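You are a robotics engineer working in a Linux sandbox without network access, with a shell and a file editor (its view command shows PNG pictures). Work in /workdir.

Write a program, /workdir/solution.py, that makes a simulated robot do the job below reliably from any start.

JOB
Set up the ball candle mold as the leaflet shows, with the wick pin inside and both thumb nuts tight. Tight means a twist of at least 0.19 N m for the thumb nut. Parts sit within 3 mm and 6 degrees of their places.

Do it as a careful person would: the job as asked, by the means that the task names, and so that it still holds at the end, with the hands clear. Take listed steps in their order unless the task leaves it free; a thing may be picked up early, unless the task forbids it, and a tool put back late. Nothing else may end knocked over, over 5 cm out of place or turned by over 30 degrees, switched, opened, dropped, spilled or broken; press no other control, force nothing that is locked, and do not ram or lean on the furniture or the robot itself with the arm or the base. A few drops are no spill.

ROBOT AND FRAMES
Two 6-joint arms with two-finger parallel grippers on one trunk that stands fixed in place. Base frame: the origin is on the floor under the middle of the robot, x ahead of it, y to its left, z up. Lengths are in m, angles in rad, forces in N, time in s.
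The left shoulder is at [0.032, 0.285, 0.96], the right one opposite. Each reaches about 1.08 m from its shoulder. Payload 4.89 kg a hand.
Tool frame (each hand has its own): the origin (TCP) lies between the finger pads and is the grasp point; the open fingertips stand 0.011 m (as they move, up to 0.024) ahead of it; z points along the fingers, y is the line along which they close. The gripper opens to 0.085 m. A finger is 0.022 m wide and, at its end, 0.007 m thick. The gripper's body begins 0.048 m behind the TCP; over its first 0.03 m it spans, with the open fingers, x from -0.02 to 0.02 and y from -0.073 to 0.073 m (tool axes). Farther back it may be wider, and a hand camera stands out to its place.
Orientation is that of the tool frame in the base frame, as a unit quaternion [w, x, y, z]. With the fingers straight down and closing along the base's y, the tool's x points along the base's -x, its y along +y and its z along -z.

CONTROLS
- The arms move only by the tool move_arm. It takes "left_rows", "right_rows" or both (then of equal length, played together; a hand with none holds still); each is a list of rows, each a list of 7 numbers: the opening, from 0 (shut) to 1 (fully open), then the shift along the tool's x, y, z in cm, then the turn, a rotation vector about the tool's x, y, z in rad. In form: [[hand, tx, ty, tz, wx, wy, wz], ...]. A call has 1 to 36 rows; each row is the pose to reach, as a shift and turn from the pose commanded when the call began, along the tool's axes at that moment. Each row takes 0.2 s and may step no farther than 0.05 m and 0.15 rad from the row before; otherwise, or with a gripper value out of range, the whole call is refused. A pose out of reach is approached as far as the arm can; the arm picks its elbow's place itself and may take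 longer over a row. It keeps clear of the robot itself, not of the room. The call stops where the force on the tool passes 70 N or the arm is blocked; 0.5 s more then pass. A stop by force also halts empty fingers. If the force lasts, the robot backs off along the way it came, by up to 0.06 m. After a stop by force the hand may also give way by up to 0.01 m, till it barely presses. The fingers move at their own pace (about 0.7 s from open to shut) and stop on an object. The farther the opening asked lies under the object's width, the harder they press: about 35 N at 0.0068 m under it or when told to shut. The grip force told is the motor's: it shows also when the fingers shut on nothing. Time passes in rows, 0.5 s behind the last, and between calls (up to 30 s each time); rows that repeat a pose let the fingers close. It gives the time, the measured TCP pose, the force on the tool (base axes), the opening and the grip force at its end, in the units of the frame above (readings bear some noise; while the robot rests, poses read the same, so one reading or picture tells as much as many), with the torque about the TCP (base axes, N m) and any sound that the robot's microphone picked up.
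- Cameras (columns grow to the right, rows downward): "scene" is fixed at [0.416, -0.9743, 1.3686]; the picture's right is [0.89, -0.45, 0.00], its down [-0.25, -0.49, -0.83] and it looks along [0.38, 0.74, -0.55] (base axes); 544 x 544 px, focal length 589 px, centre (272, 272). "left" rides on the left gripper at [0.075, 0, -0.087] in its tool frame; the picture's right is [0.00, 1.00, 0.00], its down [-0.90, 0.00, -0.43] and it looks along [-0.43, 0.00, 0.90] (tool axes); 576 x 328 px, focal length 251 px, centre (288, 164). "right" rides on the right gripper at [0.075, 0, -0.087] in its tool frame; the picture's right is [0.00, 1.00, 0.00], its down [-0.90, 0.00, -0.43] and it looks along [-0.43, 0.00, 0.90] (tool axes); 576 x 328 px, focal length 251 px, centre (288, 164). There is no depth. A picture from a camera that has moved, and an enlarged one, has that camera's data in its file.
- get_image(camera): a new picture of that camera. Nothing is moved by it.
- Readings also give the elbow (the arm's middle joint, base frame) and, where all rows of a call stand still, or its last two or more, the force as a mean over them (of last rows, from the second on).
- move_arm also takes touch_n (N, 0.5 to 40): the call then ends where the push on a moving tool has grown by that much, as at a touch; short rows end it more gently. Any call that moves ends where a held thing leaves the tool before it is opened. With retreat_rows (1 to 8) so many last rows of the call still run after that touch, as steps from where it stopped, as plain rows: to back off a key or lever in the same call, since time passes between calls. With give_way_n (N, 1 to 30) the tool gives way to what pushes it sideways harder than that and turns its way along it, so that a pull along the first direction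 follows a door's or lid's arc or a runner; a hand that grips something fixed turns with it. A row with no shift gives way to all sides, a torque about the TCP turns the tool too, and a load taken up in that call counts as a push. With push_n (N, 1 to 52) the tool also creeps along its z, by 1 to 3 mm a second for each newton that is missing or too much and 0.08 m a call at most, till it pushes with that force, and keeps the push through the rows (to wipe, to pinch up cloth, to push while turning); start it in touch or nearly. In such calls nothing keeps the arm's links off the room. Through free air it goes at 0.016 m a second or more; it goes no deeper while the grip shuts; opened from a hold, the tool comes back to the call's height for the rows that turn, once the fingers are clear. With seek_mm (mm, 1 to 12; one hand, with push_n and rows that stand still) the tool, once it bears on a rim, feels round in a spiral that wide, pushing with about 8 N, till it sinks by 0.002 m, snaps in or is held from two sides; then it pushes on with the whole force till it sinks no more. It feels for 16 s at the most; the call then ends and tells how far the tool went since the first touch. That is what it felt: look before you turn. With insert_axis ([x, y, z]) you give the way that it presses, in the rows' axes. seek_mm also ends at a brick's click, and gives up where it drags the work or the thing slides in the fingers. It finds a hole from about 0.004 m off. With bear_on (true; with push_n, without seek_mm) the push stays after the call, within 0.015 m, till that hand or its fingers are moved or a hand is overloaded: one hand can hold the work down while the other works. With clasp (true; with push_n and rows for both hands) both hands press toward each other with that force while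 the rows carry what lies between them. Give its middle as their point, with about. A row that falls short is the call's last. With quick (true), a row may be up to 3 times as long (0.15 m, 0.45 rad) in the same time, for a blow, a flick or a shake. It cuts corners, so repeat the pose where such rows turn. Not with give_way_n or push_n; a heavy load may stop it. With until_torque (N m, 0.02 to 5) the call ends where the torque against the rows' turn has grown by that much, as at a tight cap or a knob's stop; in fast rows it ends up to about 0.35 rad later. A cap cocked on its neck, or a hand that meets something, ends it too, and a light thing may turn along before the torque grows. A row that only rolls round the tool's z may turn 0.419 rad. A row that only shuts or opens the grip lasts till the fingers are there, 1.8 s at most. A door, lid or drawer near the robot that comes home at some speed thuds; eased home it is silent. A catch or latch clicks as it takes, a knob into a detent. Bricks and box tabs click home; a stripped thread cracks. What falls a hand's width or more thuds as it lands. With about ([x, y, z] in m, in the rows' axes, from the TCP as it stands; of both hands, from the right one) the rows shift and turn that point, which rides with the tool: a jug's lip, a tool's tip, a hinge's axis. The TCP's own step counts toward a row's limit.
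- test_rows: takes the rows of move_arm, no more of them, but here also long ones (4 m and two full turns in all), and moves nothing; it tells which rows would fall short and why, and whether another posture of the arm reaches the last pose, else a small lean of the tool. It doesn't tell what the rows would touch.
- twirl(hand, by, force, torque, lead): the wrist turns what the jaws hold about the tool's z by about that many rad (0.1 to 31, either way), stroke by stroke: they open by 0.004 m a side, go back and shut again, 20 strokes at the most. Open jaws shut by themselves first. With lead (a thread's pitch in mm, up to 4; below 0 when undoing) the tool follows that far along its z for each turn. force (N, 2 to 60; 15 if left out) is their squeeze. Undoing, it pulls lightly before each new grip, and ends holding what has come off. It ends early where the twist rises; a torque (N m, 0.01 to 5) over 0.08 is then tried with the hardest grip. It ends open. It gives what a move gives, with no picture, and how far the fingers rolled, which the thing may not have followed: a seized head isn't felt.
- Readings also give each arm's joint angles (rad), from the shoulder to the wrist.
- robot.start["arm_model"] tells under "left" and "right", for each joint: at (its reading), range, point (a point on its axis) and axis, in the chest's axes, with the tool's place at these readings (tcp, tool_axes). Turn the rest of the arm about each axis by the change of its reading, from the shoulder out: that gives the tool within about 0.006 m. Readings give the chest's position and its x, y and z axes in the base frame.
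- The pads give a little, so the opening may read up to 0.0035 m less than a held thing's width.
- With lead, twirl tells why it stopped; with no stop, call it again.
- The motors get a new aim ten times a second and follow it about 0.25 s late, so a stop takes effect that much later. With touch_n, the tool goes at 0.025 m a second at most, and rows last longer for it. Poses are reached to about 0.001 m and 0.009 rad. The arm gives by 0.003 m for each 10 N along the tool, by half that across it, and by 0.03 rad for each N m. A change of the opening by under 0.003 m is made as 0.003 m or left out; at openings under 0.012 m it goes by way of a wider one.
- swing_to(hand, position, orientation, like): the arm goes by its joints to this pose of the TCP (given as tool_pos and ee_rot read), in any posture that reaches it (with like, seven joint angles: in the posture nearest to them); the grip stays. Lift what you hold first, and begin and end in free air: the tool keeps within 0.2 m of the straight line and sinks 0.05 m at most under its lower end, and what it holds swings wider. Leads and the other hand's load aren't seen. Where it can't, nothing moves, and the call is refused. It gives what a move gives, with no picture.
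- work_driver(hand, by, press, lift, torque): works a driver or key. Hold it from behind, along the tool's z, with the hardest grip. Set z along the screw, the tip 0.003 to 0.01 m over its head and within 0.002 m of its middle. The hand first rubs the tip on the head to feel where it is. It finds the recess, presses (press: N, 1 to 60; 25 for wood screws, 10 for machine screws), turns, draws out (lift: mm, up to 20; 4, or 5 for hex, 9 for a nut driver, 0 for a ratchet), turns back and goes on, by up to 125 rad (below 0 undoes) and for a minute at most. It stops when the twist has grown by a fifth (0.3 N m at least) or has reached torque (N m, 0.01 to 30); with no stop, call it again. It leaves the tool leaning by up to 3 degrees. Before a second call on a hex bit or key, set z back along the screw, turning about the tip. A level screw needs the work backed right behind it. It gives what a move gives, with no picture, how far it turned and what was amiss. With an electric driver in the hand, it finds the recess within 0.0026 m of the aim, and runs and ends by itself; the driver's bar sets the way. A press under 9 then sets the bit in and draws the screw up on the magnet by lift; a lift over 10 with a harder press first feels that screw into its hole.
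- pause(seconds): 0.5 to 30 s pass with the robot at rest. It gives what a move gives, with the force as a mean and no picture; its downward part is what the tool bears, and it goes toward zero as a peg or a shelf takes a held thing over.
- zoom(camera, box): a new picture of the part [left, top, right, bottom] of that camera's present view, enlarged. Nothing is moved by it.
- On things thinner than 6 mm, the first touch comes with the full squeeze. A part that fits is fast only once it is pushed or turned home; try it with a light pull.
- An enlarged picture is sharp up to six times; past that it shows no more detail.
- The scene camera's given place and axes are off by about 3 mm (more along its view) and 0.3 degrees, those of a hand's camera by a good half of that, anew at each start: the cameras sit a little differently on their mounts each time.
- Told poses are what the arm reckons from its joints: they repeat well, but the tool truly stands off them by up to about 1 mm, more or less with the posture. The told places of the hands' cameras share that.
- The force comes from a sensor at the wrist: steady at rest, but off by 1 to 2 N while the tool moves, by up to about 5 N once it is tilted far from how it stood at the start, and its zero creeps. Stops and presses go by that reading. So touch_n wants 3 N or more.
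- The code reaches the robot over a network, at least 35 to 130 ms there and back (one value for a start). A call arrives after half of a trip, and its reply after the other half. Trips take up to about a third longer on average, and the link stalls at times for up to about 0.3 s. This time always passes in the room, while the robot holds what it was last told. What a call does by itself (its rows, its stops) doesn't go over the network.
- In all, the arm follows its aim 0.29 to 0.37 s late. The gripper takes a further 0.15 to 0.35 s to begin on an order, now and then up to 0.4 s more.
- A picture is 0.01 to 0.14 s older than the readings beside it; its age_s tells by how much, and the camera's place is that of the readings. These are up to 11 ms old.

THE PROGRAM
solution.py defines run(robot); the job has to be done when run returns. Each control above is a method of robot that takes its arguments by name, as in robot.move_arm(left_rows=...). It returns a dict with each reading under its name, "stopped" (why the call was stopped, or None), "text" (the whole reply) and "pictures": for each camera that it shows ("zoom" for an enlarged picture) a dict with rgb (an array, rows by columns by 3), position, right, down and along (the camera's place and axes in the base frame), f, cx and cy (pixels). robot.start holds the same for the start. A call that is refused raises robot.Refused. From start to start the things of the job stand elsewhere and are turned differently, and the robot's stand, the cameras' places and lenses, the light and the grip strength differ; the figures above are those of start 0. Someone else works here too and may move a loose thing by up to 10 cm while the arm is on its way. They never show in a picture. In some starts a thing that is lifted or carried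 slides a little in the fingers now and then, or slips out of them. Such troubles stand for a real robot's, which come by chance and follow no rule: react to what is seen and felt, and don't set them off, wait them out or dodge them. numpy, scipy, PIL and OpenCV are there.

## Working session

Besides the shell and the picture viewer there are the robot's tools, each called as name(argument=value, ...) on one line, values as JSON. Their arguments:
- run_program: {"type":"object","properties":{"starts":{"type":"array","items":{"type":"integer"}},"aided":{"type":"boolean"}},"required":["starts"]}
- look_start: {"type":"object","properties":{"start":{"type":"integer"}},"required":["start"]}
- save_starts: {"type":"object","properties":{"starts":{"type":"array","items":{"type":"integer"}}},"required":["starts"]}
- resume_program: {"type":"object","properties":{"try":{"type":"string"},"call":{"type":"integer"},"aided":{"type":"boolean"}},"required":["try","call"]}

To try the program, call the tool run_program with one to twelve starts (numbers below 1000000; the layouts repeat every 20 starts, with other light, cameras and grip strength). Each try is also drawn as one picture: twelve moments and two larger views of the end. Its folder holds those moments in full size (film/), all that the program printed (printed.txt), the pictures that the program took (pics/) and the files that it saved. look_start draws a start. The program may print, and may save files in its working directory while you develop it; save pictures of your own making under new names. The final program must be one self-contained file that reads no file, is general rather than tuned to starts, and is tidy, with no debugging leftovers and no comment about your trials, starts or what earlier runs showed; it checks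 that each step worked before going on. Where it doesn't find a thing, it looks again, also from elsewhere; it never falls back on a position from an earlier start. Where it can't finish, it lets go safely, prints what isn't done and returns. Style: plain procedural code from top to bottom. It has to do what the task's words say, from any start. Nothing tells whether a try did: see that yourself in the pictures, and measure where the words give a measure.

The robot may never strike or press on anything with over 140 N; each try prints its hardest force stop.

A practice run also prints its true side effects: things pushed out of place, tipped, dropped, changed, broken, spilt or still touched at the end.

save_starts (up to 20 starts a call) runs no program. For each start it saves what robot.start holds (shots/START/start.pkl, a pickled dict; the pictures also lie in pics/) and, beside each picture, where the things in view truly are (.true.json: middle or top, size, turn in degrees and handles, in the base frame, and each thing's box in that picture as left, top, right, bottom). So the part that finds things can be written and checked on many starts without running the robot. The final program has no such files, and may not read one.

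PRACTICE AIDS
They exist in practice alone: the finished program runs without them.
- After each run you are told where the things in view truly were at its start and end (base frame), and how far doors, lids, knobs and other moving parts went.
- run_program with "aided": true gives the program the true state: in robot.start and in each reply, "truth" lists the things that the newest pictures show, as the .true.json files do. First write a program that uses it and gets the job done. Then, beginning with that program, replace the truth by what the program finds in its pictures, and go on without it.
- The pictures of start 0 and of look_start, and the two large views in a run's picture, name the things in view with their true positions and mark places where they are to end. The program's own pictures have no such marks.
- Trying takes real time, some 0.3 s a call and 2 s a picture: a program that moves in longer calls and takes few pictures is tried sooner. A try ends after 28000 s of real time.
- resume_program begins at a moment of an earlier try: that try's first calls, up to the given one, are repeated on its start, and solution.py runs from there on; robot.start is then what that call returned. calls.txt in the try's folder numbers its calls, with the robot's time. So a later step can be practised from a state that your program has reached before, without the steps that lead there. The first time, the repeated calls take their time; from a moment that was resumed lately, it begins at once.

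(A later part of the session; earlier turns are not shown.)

View /workdir/runs/025_start95/film.png

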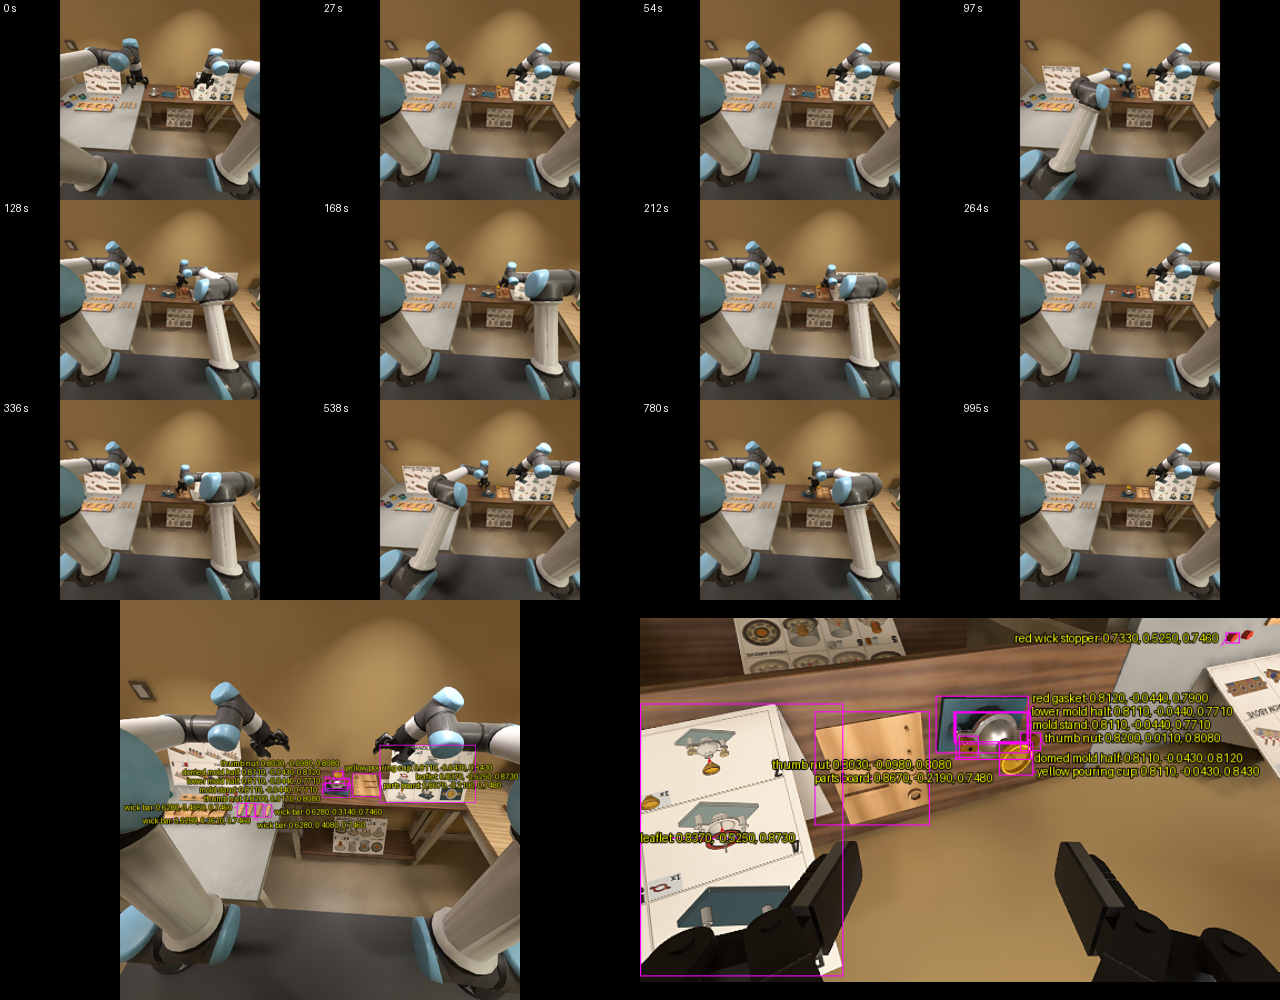

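run_program(starts=[100,101,102,103,104,105,106,107,108,109], aided=false)

```text
start 100: the program ran to its end; ended at 1039 s after 417 calls; force stops 0; side effects: none; picture: runs/026_start100/film.png
truly, at the start (base frame, m): mold stand middle [0.839, -0.017, 0.771], turned -83.0 degrees; lower mold half middle [0.77, 0.153, 0.757], turned -82.0 degrees; wick pin middle [0.874, -0.171, 0.799], turned -90.0 degrees; red gasket middle [0.866, -0.249, 0.755], turned 0.0 degrees; domed mold half middle [0.89, 0.156, 0.761], turned -91.0 degrees; yellow pouring cup middle [0.926, -0.172, 0.762], turned -90.0 degrees; thumb nut middle [0.833, -0.171, 0.758], turned -90.0 degrees; thumb nut middle [0.791, -0.171, 0.758], turned -90.0 degrees; wick bar middle [0.628, 0.314, 0.746], turned 0.0 degrees; wick bar middle [0.628, 0.361, 0.746], turned 0.0 degrees; wick bar middle [0.628, 0.408, 0.746], turned 0.0 degrees; wick bar middle [0.628, 0.455, 0.746], turned 0.0 degrees; red wick stopper middle [0.683, 0.525, 0.746], turned -90.0 degrees; red wick stopper middle [0.733, 0.525, 0.746], turned -90.0 degrees; leaflet middle [0.87, -0.526, 0.873], turned -94.0 degrees
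truly, at the end (base frame, m): mold stand middle [0.839, -0.017, 0.771], turned -84.0 degrees; lower mold half middle [0.84, -0.017, 0.771], turned -84.0 degrees; wick pin middle [0.84, -0.018, 0.811], turned -53.0 degrees; red gasket middle [0.839, -0.017, 0.79], turned 96.0 degrees; domed mold half middle [0.839, -0.017, 0.812], turned -84.0 degrees; yellow pouring cup middle [0.839, -0.017, 0.843], turned -82.0 degrees; thumb nut middle [0.845, -0.072, 0.808], turned -129.0 degrees; thumb nut middle [0.833, 0.038, 0.808], turned -85.0 degrees; wick bar middle [0.628, 0.314, 0.746], turned 0.0 degrees; wick bar middle [0.628, 0.361, 0.746], turned 0.0 degrees; parts board middle [0.866, -0.22, 0.748], turned -90.0 degrees; wick bar middle [0.628, 0.408, 0.746], turned 0.0 degrees; wick bar middle [0.628, 0.455, 0.746], turned 0.0 degrees; leaflet middle [0.87, -0.526, 0.873], turned -94.0 degrees; red wick stopper middle [0.683, 0.525, 0.746], turned -90.0 degrees; red wick stopper middle [0.733, 0.525, 0.746], turned -90.0 degrees
Setback: the first nut lies badly in the hand
Setback: the first nut has slipped out of the fingers
The mold is set up.

start 101: the program ran to its end; ended at 871 s after 350 calls; force stops 0; side effects: none; picture: runs/026_start101/film.png
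truly, at the start (base frame, m): mold stand middle [0.813, -0.027, 0.771], turned -77.0 degrees; lower mold half middle [0.765, 0.141, 0.757], turned -89.0 degrees; wick pin middle [0.865, -0.154, 0.799], turned -89.0 degrees; red gasket middle [0.858, -0.232, 0.755], turned 1.0 degrees; domed mold half middle [0.919, 0.146, 0.761], turned -75.0 degrees; yellow pouring cup middle [0.917, -0.153, 0.762], turned -89.0 degrees; thumb nut middle [0.824, -0.154, 0.758], turned -89.0 degrees; thumb nut middle [0.782, -0.155, 0.758], turned -89.0 degrees; wick bar middle [0.628, 0.314, 0.746], turned 0.0 degrees; wick bar middle [0.628, 0.361, 0.746], turned 0.0 degrees; wick bar middle [0.628, 0.408, 0.746], turned 0.0 degrees; wick bar middle [0.628, 0.455, 0.746], turned 0.0 degrees; red wick stopper middle [0.683, 0.525, 0.746], turned -90.0 degrees; red wick stopper middle [0.733, 0.525, 0.746], turned -90.0 degrees; leaflet middle [0.84, -0.516, 0.873], turned -91.0 degrees; parts board middle [0.857, -0.202, 0.748], turned -89.0 degrees
truly, at the end (base frame, m): mold stand middle [0.812, -0.028, 0.771], turned -77.0 degrees; lower mold half middle [0.813, -0.028, 0.771], turned -77.0 degrees; wick pin middle [0.813, -0.028, 0.811], turned -91.0 degrees; red gasket middle [0.812, -0.028, 0.79], turned 103.0 degrees; domed mold half middle [0.811, -0.029, 0.812], turned -77.0 degrees; yellow pouring cup middle [0.812, -0.029, 0.843], turned -57.0 degrees; thumb nut middle [0.824, -0.082, 0.808], turned -82.0 degrees; thumb nut middle [0.799, 0.025, 0.808], turned -80.0 degrees; wick bar middle [0.628, 0.314, 0.746], turned 0.0 degrees; wick bar middle [0.628, 0.361, 0.746], turned 0.0 degrees; parts board middle [0.857, -0.203, 0.748], turned -89.0 degrees; wick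 bar middle [0.628, 0.408, 0.746], turned 0.0 degrees; wick bar middle [0.628, 0.455, 0.746], turned 0.0 degrees; leaflet middle [0.84, -0.516, 0.873], turned -91.0 degrees; red wick stopper middle [0.683, 0.525, 0.746], turned -90.0 degrees; red wick stopper middle [0.733, 0.525, 0.746], turned -90.0 degrees
The mold is set up.

start 102: the program ran to its end; ended at 903 s after 373 calls; force stops 0; side effects: none; picture: runs/026_start102/film.png
truly, at the start (base frame, m): mold stand middle [0.852, -0.015, 0.771], turned -97.0 degrees; lower mold half middle [0.784, 0.157, 0.757], turned -86.0 degrees; wick pin middle [0.885, -0.157, 0.799], turned -90.0 degrees; red gasket middle [0.877, -0.235, 0.755], turned 0.0 degrees; domed mold half middle [0.911, 0.159, 0.761], turned -100.0 degrees; yellow pouring cup middle [0.937, -0.157, 0.762], turned -90.0 degrees; thumb nut middle [0.844, -0.157, 0.758], turned -90.0 degrees; thumb nut middle [0.802, -0.157, 0.758], turned -90.0 degrees; wick bar middle [0.628, 0.314, 0.746], turned 0.0 degrees; wick bar middle [0.628, 0.361, 0.746], turned 0.0 degrees; wick bar middle [0.628, 0.408, 0.746], turned 0.0 degrees; wick bar middle [0.628, 0.455, 0.746], turned 0.0 degrees; red wick stopper middle [0.683, 0.525, 0.746], turned -90.0 degrees; red wick stopper middle [0.733, 0.525, 0.746], turned -90.0 degrees
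truly, at the end (base frame, m): mold stand middle [0.837, -0.017, 0.771], turned -90.0 degrees; lower mold half middle [0.836, -0.018, 0.771], turned -90.0 degrees; wick pin middle [0.836, -0.018, 0.811], turned -104.0 degrees; red gasket middle [0.837, -0.017, 0.79], turned 90.0 degrees; domed mold half middle [0.837, -0.017, 0.812], turned -90.0 degrees; yellow pouring cup middle [0.837, -0.017, 0.843], turned -30.0 degrees; thumb nut middle [0.837, -0.072, 0.808], turned -124.0 degrees; thumb nut middle [0.836, 0.038, 0.808], turned -74.0 degrees; wick bar middle [0.628, 0.314, 0.746], turned 0.0 degrees; wick bar middle [0.628, 0.361, 0.746], turned 0.0 degrees; wick bar middle [0.628, 0.408, 0.746], turned 0.0 degrees; parts board middle [0.877, -0.205, 0.748], turned -90.0 degrees; wick bar middle [0.628, 0.455, 0.746], turned 0.0 degrees; leaflet middle [0.844, -0.516, 0.873], turned -89.0 degrees; red wick stopper middle [0.683, 0.525, 0.746], turned -90.0 degrees; red wick stopper middle [0.733, 0.525, 0.746], turned -90.0 degrees
The mold is set up.

start 103: the program ran to its end; ended at 873 s after 363 calls; force stops 0; side effects: none; picture: runs/026_start103/film.png
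truly, at the start (base frame, m): mold stand middle [0.817, -0.045, 0.771], turned -92.0 degrees; lower mold half middle [0.787, 0.134, 0.757], turned -102.0 degrees; wick pin middle [0.821, -0.173, 0.799], turned -89.0 degrees; red gasket middle [0.814, -0.252, 0.755], turned 1.0 degrees; domed mold half middle [0.939, 0.137, 0.761], turned -90.0 degrees; yellow pouring cup middle [0.873, -0.173, 0.762], turned -89.0 degrees; thumb nut middle [0.78, -0.174, 0.758], turned -89.0 degrees; thumb nut middle [0.738, -0.175, 0.758], turned -89.0 degrees; wick bar middle [0.628, 0.314, 0.746], turned 0.0 degrees; wick bar middle [0.628, 0.361, 0.746], turned 0.0 degrees; wick bar middle [0.628, 0.408, 0.746], turned 0.0 degrees; wick bar middle [0.628, 0.455, 0.746], turned 0.0 degrees; red wick stopper middle [0.683, 0.525, 0.746], turned -90.0 degrees; red wick stopper middle [0.733, 0.525, 0.746], turned -90.0 degrees; parts board middle [0.814, -0.222, 0.748], turned -89.0 degrees; waxed wick middle [0.698, 0.65, 0.781], turned -90.0 degrees
truly, at the end (base frame, m): mold stand middle [0.816, -0.045, 0.771], turned -91.0 degrees; lower mold half middle [0.816, -0.045, 0.771], turned -91.0 degrees; wick pin middle [0.815, -0.045, 0.811], turned -113.0 degrees; red gasket middle [0.815, -0.045, 0.79], turned 89.0 degrees; domed mold half middle [0.816, -0.045, 0.812], turned -92.0 degrees; yellow pouring cup middle [0.816, -0.046, 0.843], turned -78.0 degrees; thumb nut middle [0.814, -0.1, 0.808], turned -128.0 degrees; thumb nut middle [0.817, 0.01, 0.808], turned -74.0 degrees; wick bar middle [0.628, 0.314, 0.746], turned 0.0 degrees; parts board middle [0.814, -0.222, 0.748], turned -89.0 degrees; wick bar middle [0.628, 0.361, 0.746], turned 0.0 degrees; wick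 bar middle [0.628, 0.408, 0.746], turned 0.0 degrees; wick bar middle [0.628, 0.455, 0.746], turned 0.0 degrees; leaflet middle [0.877, -0.528, 0.873], turned -90.0 degrees; red wick stopper middle [0.683, 0.525, 0.746], turned -90.0 degrees; red wick stopper middle [0.733, 0.525, 0.746], turned -90.0 degrees
Setback: the lower half is not where it was
The mold is set up.

start 104: the program ran to its end; ended at 957 s after 419 calls; force stops 0; side effects: none; picture: runs/026_start104/film.png
truly, at the start (base frame, m): mold stand middle [0.874, -0.037, 0.771], turned -74.0 degrees; lower mold half middle [0.784, 0.16, 0.757], turned -84.0 degrees; wick pin middle [0.86, -0.165, 0.799], turned -90.0 degrees; red gasket middle [0.852, -0.243, 0.755], turned 0.0 degrees; domed mold half middle [0.889, 0.15, 0.761], turned -89.0 degrees; yellow pouring cup middle [0.912, -0.165, 0.762], turned -90.0 degrees; thumb nut middle [0.819, -0.165, 0.758], turned -90.0 degrees; thumb nut middle [0.777, -0.165, 0.758], turned -90.0 degrees; wick bar middle [0.628, 0.314, 0.746], turned 0.0 degrees; leaflet middle [0.852, -0.526, 0.873], turned -85.0 degrees; wick bar middle [0.628, 0.361, 0.746], turned 0.0 degrees; wick bar middle [0.628, 0.408, 0.746], turned 0.0 degrees; wick bar middle [0.628, 0.455, 0.746], turned 0.0 degrees; parts board middle [0.852, -0.213, 0.748], turned -90.0 degrees
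truly, at the end (base frame, m): mold stand middle [0.862, -0.029, 0.771], turned -68.0 degrees; lower mold half middle [0.861, -0.029, 0.771], turned -68.0 degrees; wick pin middle [0.861, -0.029, 0.811], turned -55.0 degrees; red gasket middle [0.862, -0.029, 0.79], turned -69.0 degrees; domed mold half middle [0.862, -0.03, 0.812], turned -68.0 degrees; yellow pouring cup middle [0.862, -0.03, 0.843], turned -94.0 degrees; thumb nut middle [0.882, -0.08, 0.808], turned -111.0 degrees; thumb nut middle [0.841, 0.022, 0.808], turned -88.0 degrees; wick bar middle [0.628, 0.314, 0.746], turned 0.0 degrees; wick bar middle [0.628, 0.361, 0.746], turned 0.0 degrees; parts board middle [0.852, -0.213, 0.748], turned -90.0 degrees; wick bar middle [0.628, 0.408, 0.746], turned 0.0 degrees; wick bar middle [0.628, 0.455, 0.746], turned 0.0 degrees; leaflet middle [0.852, -0.526, 0.873], turned -85.0 degrees; red wick stopper middle [0.683, 0.525, 0.746], turned -90.0 degrees; red wick stopper middle [0.733, 0.525, 0.746], turned -90.0 degrees
Setback: the dome is not where it was
The mold is set up.

start 105: the program ran to its end; ended at 1210 s after 494 calls; force stops 0; side effects: none; picture: runs/026_start105/film.png
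truly, at the start (base frame, m): mold stand middle [0.826, -0.028, 0.771], turned -89.0 degrees; lower mold half middle [0.786, 0.157, 0.757], turned -84.0 degrees; wick pin middle [0.852, -0.153, 0.799], turned -86.0 degrees; red gasket middle [0.849, -0.231, 0.755], turned 4.0 degrees; domed mold half middle [0.937, 0.113, 0.761], turned -92.0 degrees; yellow pouring cup middle [0.904, -0.15, 0.762], turned -86.0 degrees; thumb nut middle [0.811, -0.156, 0.758], turned -86.0 degrees; thumb nut middle [0.769, -0.158, 0.758], turned -86.0 degrees; wick bar middle [0.628, 0.314, 0.746], turned 0.0 degrees; wick bar middle [0.628, 0.361, 0.746], turned 0.0 degrees; parts board middle [0.847, -0.202, 0.748], turned -86.0 degrees; wick bar middle [0.628, 0.408, 0.746], turned 0.0 degrees; leaflet middle [0.851, -0.523, 0.873], turned -84.0 degrees; wick bar middle [0.628, 0.455, 0.746], turned 0.0 degrees; red wick stopper middle [0.683, 0.525, 0.746], turned -90.0 degrees; red wick stopper middle [0.733, 0.525, 0.746], turned -90.0 degrees
truly, at the end (base frame, m): mold stand middle [0.825, -0.029, 0.771], turned -88.0 degrees; lower mold half middle [0.825, -0.029, 0.771], turned 92.0 degrees; wick pin middle [0.825, -0.029, 0.811], turned -52.0 degrees; red gasket middle [0.825, -0.029, 0.79], turned 92.0 degrees; domed mold half middle [0.825, -0.029, 0.812], turned -88.0 degrees; yellow pouring cup middle [0.826, -0.029, 0.843], turned -58.0 degrees; thumb nut middle [0.827, -0.084, 0.808], turned -77.0 degrees; thumb nut middle [0.823, 0.026, 0.808], turned -117.0 degrees; wick bar middle [0.628, 0.314, 0.746], turned 0.0 degrees; wick bar middle [0.628, 0.361, 0.746], turned 0.0 degrees; parts board middle [0.848, -0.202, 0.748], turned -86.0 degrees; wick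 bar middle [0.628, 0.408, 0.746], turned 0.0 degrees; wick bar middle [0.628, 0.455, 0.746], turned 0.0 degrees; leaflet middle [0.851, -0.523, 0.873], turned -84.0 degrees; red wick stopper middle [0.683, 0.525, 0.746], turned -90.0 degrees; red wick stopper middle [0.733, 0.525, 0.746], turned -90.0 degrees
Setback: the lower half has slipped out of the fingers
Setback: the lower half has slipped out of the fingers
The mold is set up.

start 106: the program ran to its end; ended at 850 s after 354 calls; force stops 0; side effects: none; picture: runs/026_start106/film.png
truly, at the start (base frame, m): mold stand middle [0.806, -0.04, 0.771], turned -87.0 degrees; lower mold half middle [0.783, 0.125, 0.757], turned -100.0 degrees; wick pin middle [0.835, -0.159, 0.799], turned -90.0 degrees; red gasket middle [0.827, -0.237, 0.755], turned 0.0 degrees; domed mold half middle [0.912, 0.148, 0.761], turned -87.0 degrees; yellow pouring cup middle [0.887, -0.16, 0.762], turned -90.0 degrees; thumb nut middle [0.794, -0.159, 0.758], turned -90.0 degrees; thumb nut middle [0.752, -0.159, 0.758], turned -90.0 degrees; leaflet middle [0.846, -0.522, 0.873], turned -94.0 degrees; parts board middle [0.827, -0.208, 0.748], turned -90.0 degrees; wick bar middle [0.628, 0.314, 0.746], turned 0.0 degrees; wick bar middle [0.628, 0.361, 0.746], turned 0.0 degrees; wick bar middle [0.628, 0.408, 0.746], turned 0.0 degrees; wick bar middle [0.628, 0.455, 0.746], turned 0.0 degrees
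truly, at the end (base frame, m): mold stand middle [0.805, -0.04, 0.771], turned -86.0 degrees; lower mold half middle [0.805, -0.04, 0.771], turned -87.0 degrees; wick pin middle [0.806, -0.04, 0.811], turned -53.0 degrees; red gasket middle [0.806, -0.04, 0.79], turned 94.0 degrees; domed mold half middle [0.805, -0.041, 0.812], turned -86.0 degrees; yellow pouring cup middle [0.805, -0.04, 0.843], turned -84.0 degrees; thumb nut middle [0.809, -0.095, 0.808], turned -127.0 degrees; thumb nut middle [0.801, 0.015, 0.808], turned -52.0 degrees; wick bar middle [0.628, 0.314, 0.746], turned 0.0 degrees; wick bar middle [0.628, 0.361, 0.746], turned 0.0 degrees; parts board middle [0.827, -0.208, 0.748], turned -90.0 degrees; wick bar middle [0.628, 0.408, 0.746], turned 0.0 degrees; wick bar middle [0.628, 0.455, 0.746], turned 0.0 degrees; leaflet middle [0.846, -0.522, 0.873], turned -94.0 degrees; red wick stopper middle [0.683, 0.525, 0.746], turned -90.0 degrees; red wick stopper middle [0.733, 0.525, 0.746], turned -90.0 degrees
The mold is set up.

start 107: the program ran to its end; ended at 916 s after 391 calls; force stops 0; side effects: none; picture: runs/026_start107/film.png
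truly, at the start (base frame, m): mold stand middle [0.89, -0.031, 0.771], turned -118.0 degrees; lower mold half middle [0.777, 0.163, 0.757], turned -93.0 degrees; wick pin middle [0.86, -0.165, 0.799], turned -90.0 degrees; red gasket middle [0.852, -0.243, 0.755], turned 0.0 degrees; domed mold half middle [0.909, 0.151, 0.761], turned -108.0 degrees; yellow pouring cup middle [0.912, -0.165, 0.762], turned -90.0 degrees; thumb nut middle [0.819, -0.165, 0.758], turned -90.0 degrees; thumb nut middle [0.777, -0.165, 0.758], turned -90.0 degrees; wick bar middle [0.628, 0.314, 0.746], turned 0.0 degrees; wick bar middle [0.628, 0.361, 0.746], turned 0.0 degrees; wick bar middle [0.628, 0.408, 0.746], turned 0.0 degrees; parts board middle [0.852, -0.213, 0.748], turned -90.0 degrees; leaflet middle [0.862, -0.519, 0.873], turned -92.0 degrees; wick bar middle [0.628, 0.455, 0.746], turned 0.0 degrees; red wick stopper middle [0.683, 0.525, 0.746], turned -90.0 degrees
truly, at the end (base frame, m): mold stand middle [0.84, -0.036, 0.771], turned -96.0 degrees; lower mold half middle [0.839, -0.036, 0.771], turned -96.0 degrees; wick pin middle [0.84, -0.036, 0.811], turned -80.0 degrees; red gasket middle [0.84, -0.036, 0.79], turned -96.0 degrees; domed mold half middle [0.84, -0.036, 0.812], turned -96.0 degrees; yellow pouring cup middle [0.84, -0.035, 0.843], turned -89.0 degrees; thumb nut middle [0.834, -0.09, 0.808], turned -94.0 degrees; thumb nut middle [0.846, 0.019, 0.808], turned -107.0 degrees; wick bar middle [0.628, 0.314, 0.746], turned 0.0 degrees; wick bar middle [0.628, 0.361, 0.746], turned 0.0 degrees; parts board middle [0.852, -0.213, 0.748], turned -90.0 degrees; wick bar middle [0.628, 0.408, 0.746], turned 0.0 degrees; wick bar middle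 [0.628, 0.455, 0.746], turned 0.0 degrees; leaflet middle [0.862, -0.519, 0.873], turned -92.0 degrees; red wick stopper middle [0.683, 0.525, 0.746], turned -90.0 degrees; red wick stopper middle [0.733, 0.525, 0.746], turned -90.0 degrees
The mold is set up.

start 108: the program ran to its end; ended at 897 s after 365 calls; force stops 0; side effects: none; picture: runs/026_start108/film.png
truly, at the start (base frame, m): mold stand middle [0.849, -0.015, 0.771], turned -83.0 degrees; lower mold half middle [0.763, 0.16, 0.757], turned -91.0 degrees; wick pin middle [0.844, -0.14, 0.799], turned -89.0 degrees; red gasket middle [0.837, -0.218, 0.755], turned 1.0 degrees; domed mold half middle [0.913, 0.158, 0.761], turned -90.0 degrees; yellow pouring cup middle [0.896, -0.14, 0.762], turned -89.0 degrees; thumb nut middle [0.803, -0.141, 0.758], turned -89.0 degrees; thumb nut middle [0.761, -0.141, 0.758], turned -89.0 degrees; wick bar middle [0.628, 0.314, 0.746], turned 0.0 degrees; wick bar middle [0.628, 0.361, 0.746], turned 0.0 degrees; parts board middle [0.837, -0.189, 0.748], turned -89.0 degrees; wick bar middle [0.628, 0.408, 0.746], turned 0.0 degrees; wick bar middle [0.628, 0.455, 0.746], turned 0.0 degrees; leaflet middle [0.838, -0.526, 0.873], turned -90.0 degrees
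truly, at the end (base frame, m): mold stand middle [0.839, -0.012, 0.771], turned -82.0 degrees; lower mold half middle [0.838, -0.012, 0.771], turned -82.0 degrees; wick pin middle [0.838, -0.012, 0.811], turned -73.0 degrees; red gasket middle [0.838, -0.012, 0.79], turned 98.0 degrees; domed mold half middle [0.839, -0.012, 0.812], turned -82.0 degrees; yellow pouring cup middle [0.839, -0.012, 0.843], turned -63.0 degrees; thumb nut middle [0.847, -0.066, 0.808], turned -73.0 degrees; thumb nut middle [0.831, 0.042, 0.808], turned -135.0 degrees; wick bar middle [0.628, 0.314, 0.746], turned 0.0 degrees; wick bar middle [0.628, 0.361, 0.746], turned 0.0 degrees; parts board middle [0.837, -0.189, 0.748], turned -89.0 degrees; wick bar middle [0.628, 0.408, 0.746], turned 0.0 degrees; wick bar middle [0.628, 0.455, 0.746], turned 0.0 degrees; leaflet middle [0.838, -0.526, 0.873], turned -90.0 degrees; red wick stopper middle [0.683, 0.525, 0.746], turned -90.0 degrees; red wick stopper middle [0.733, 0.525, 0.746], turned -90.0 degrees
The mold is set up.

start 109: the program ran to its end; ended at 960 s after 426 calls; force stops 0; side effects: none; picture: runs/026_start109/film.png
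truly, at the start (base frame, m): mold stand middle [0.843, -0.016, 0.771], turned -88.0 degrees; lower mold half middle [0.769, 0.146, 0.757], turned -81.0 degrees; wick pin middle [0.838, -0.147, 0.799], turned -88.0 degrees; red gasket middle [0.833, -0.226, 0.755], turned 2.0 degrees; domed mold half middle [0.933, 0.161, 0.761], turned -92.0 degrees; yellow pouring cup middle [0.89, -0.145, 0.762], turned -88.0 degrees; thumb nut middle [0.797, -0.149, 0.758], turned -88.0 degrees; thumb nut middle [0.755, -0.151, 0.758], turned -88.0 degrees; leaflet middle [0.837, -0.52, 0.873], turned -87.0 degrees; wick bar middle [0.628, 0.314, 0.746], turned 0.0 degrees; parts board middle [0.832, -0.196, 0.748], turned -88.0 degrees; wick bar middle [0.628, 0.361, 0.746], turned 0.0 degrees; wick bar middle [0.628, 0.408, 0.746], turned 0.0 degrees; wick bar middle [0.628, 0.455, 0.746], turned 0.0 degrees
truly, at the end (base frame, m): mold stand middle [0.835, -0.013, 0.771], turned -85.0 degrees; lower mold half middle [0.834, -0.012, 0.771], turned -85.0 degrees; wick pin middle [0.834, -0.012, 0.811], turned -66.0 degrees; red gasket middle [0.835, -0.014, 0.79], turned -85.0 degrees; domed mold half middle [0.835, -0.013, 0.812], turned -85.0 degrees; yellow pouring cup middle [0.835, -0.013, 0.843], turned -92.0 degrees; thumb nut middle [0.84, -0.067, 0.808], turned -145.0 degrees; thumb nut middle [0.831, 0.042, 0.808], turned -110.0 degrees; wick bar middle [0.628, 0.314, 0.746], turned 0.0 degrees; wick bar middle [0.628, 0.361, 0.746], turned 0.0 degrees; parts board middle [0.832, -0.197, 0.748], turned -88.0 degrees; wick bar middle [0.628, 0.408, 0.746], turned 0.0 degrees; wick bar middle [0.628, 0.455, 0.746], turned 0.0 degrees; leaflet middle [0.837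, -0.52, 0.873], turned -87.0 degrees; red wick stopper middle [0.683, 0.525, 0.746], turned -90.0 degrees; red wick stopper middle [0.733, 0.525, 0.746], turned -90.0 degrees
Setback: the lower half has slipped out of the fingers
Setback: the dome has slipped out of the fingers
The mold is set up.
```

```bash
cd /workdir; for d in runs/025_* runs/026_*; do cmp -s $d/solution.py solution.py || echo DIFF $d; done; echo slips: $(cat runs/025_*/printed.txt runs/026_*/printed.txt | grep -c slipped) in $(grep -l slipped runs/025_*/printed.txt runs/026_*/printed.txt | wc -l) tries; echo moved: $(grep -l "not where" runs/025_*/printed.txt runs/026_*/printed.txt | wc -l); grep -L "is set up" runs/025_*/printed.txt runs/026_*/printed.txt
python - <<'EOF'
import glob
from PIL import Image, ImageDraw
ds=sorted(glob.glob('/workdir/runs/025_*'))+sorted(glob.glob('/workdir/runs/026_*'))
W,H=320,182
sheet=Image.new('RGB',(W*4,H*5))
for i,d in enumerate(ds):
    fs=sorted(glob.glob(d+'/pics/*_zoom.png'),key=lambda f:int(f.split('/')[-1].split('_')[0]))
    im=Image.open(fs[-1]).convert('RGB').resize((W,H)); ImageDraw.Draw(im).text((3,3),d.split('start')[-1],fill=(255,255,0))
    sheet.paste(im,(W*(i%4),H*(i//4)))
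sheet.save('/workdir/pics/ends.png')
EOF
ls -la pics/ends.png
```

```text
slips: 10 in 6 tries
moved: 3
-rw-r--r-- 1 agent agent 1671049 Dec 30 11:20 pics/ends.png
```

View /workdir/pics/ends.png

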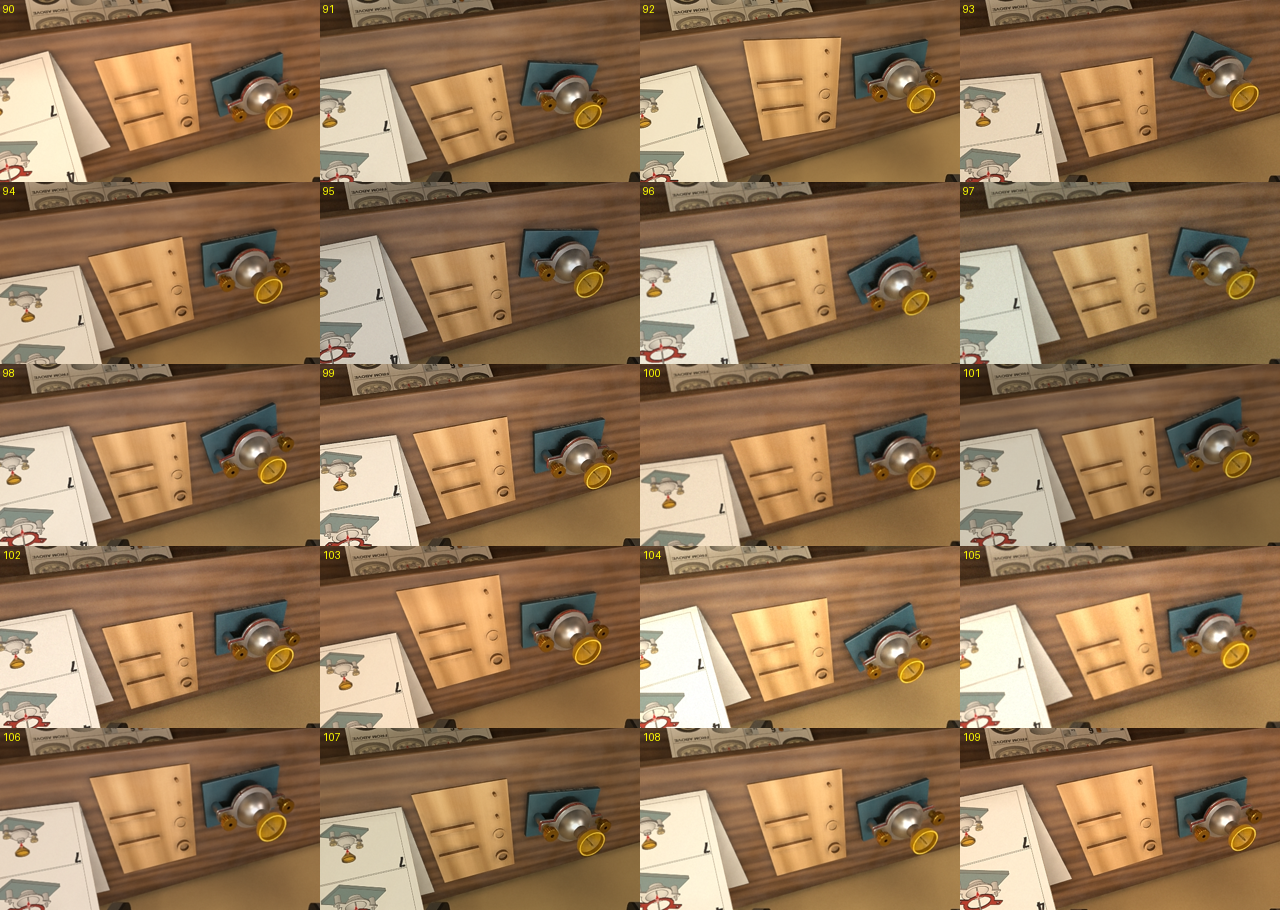

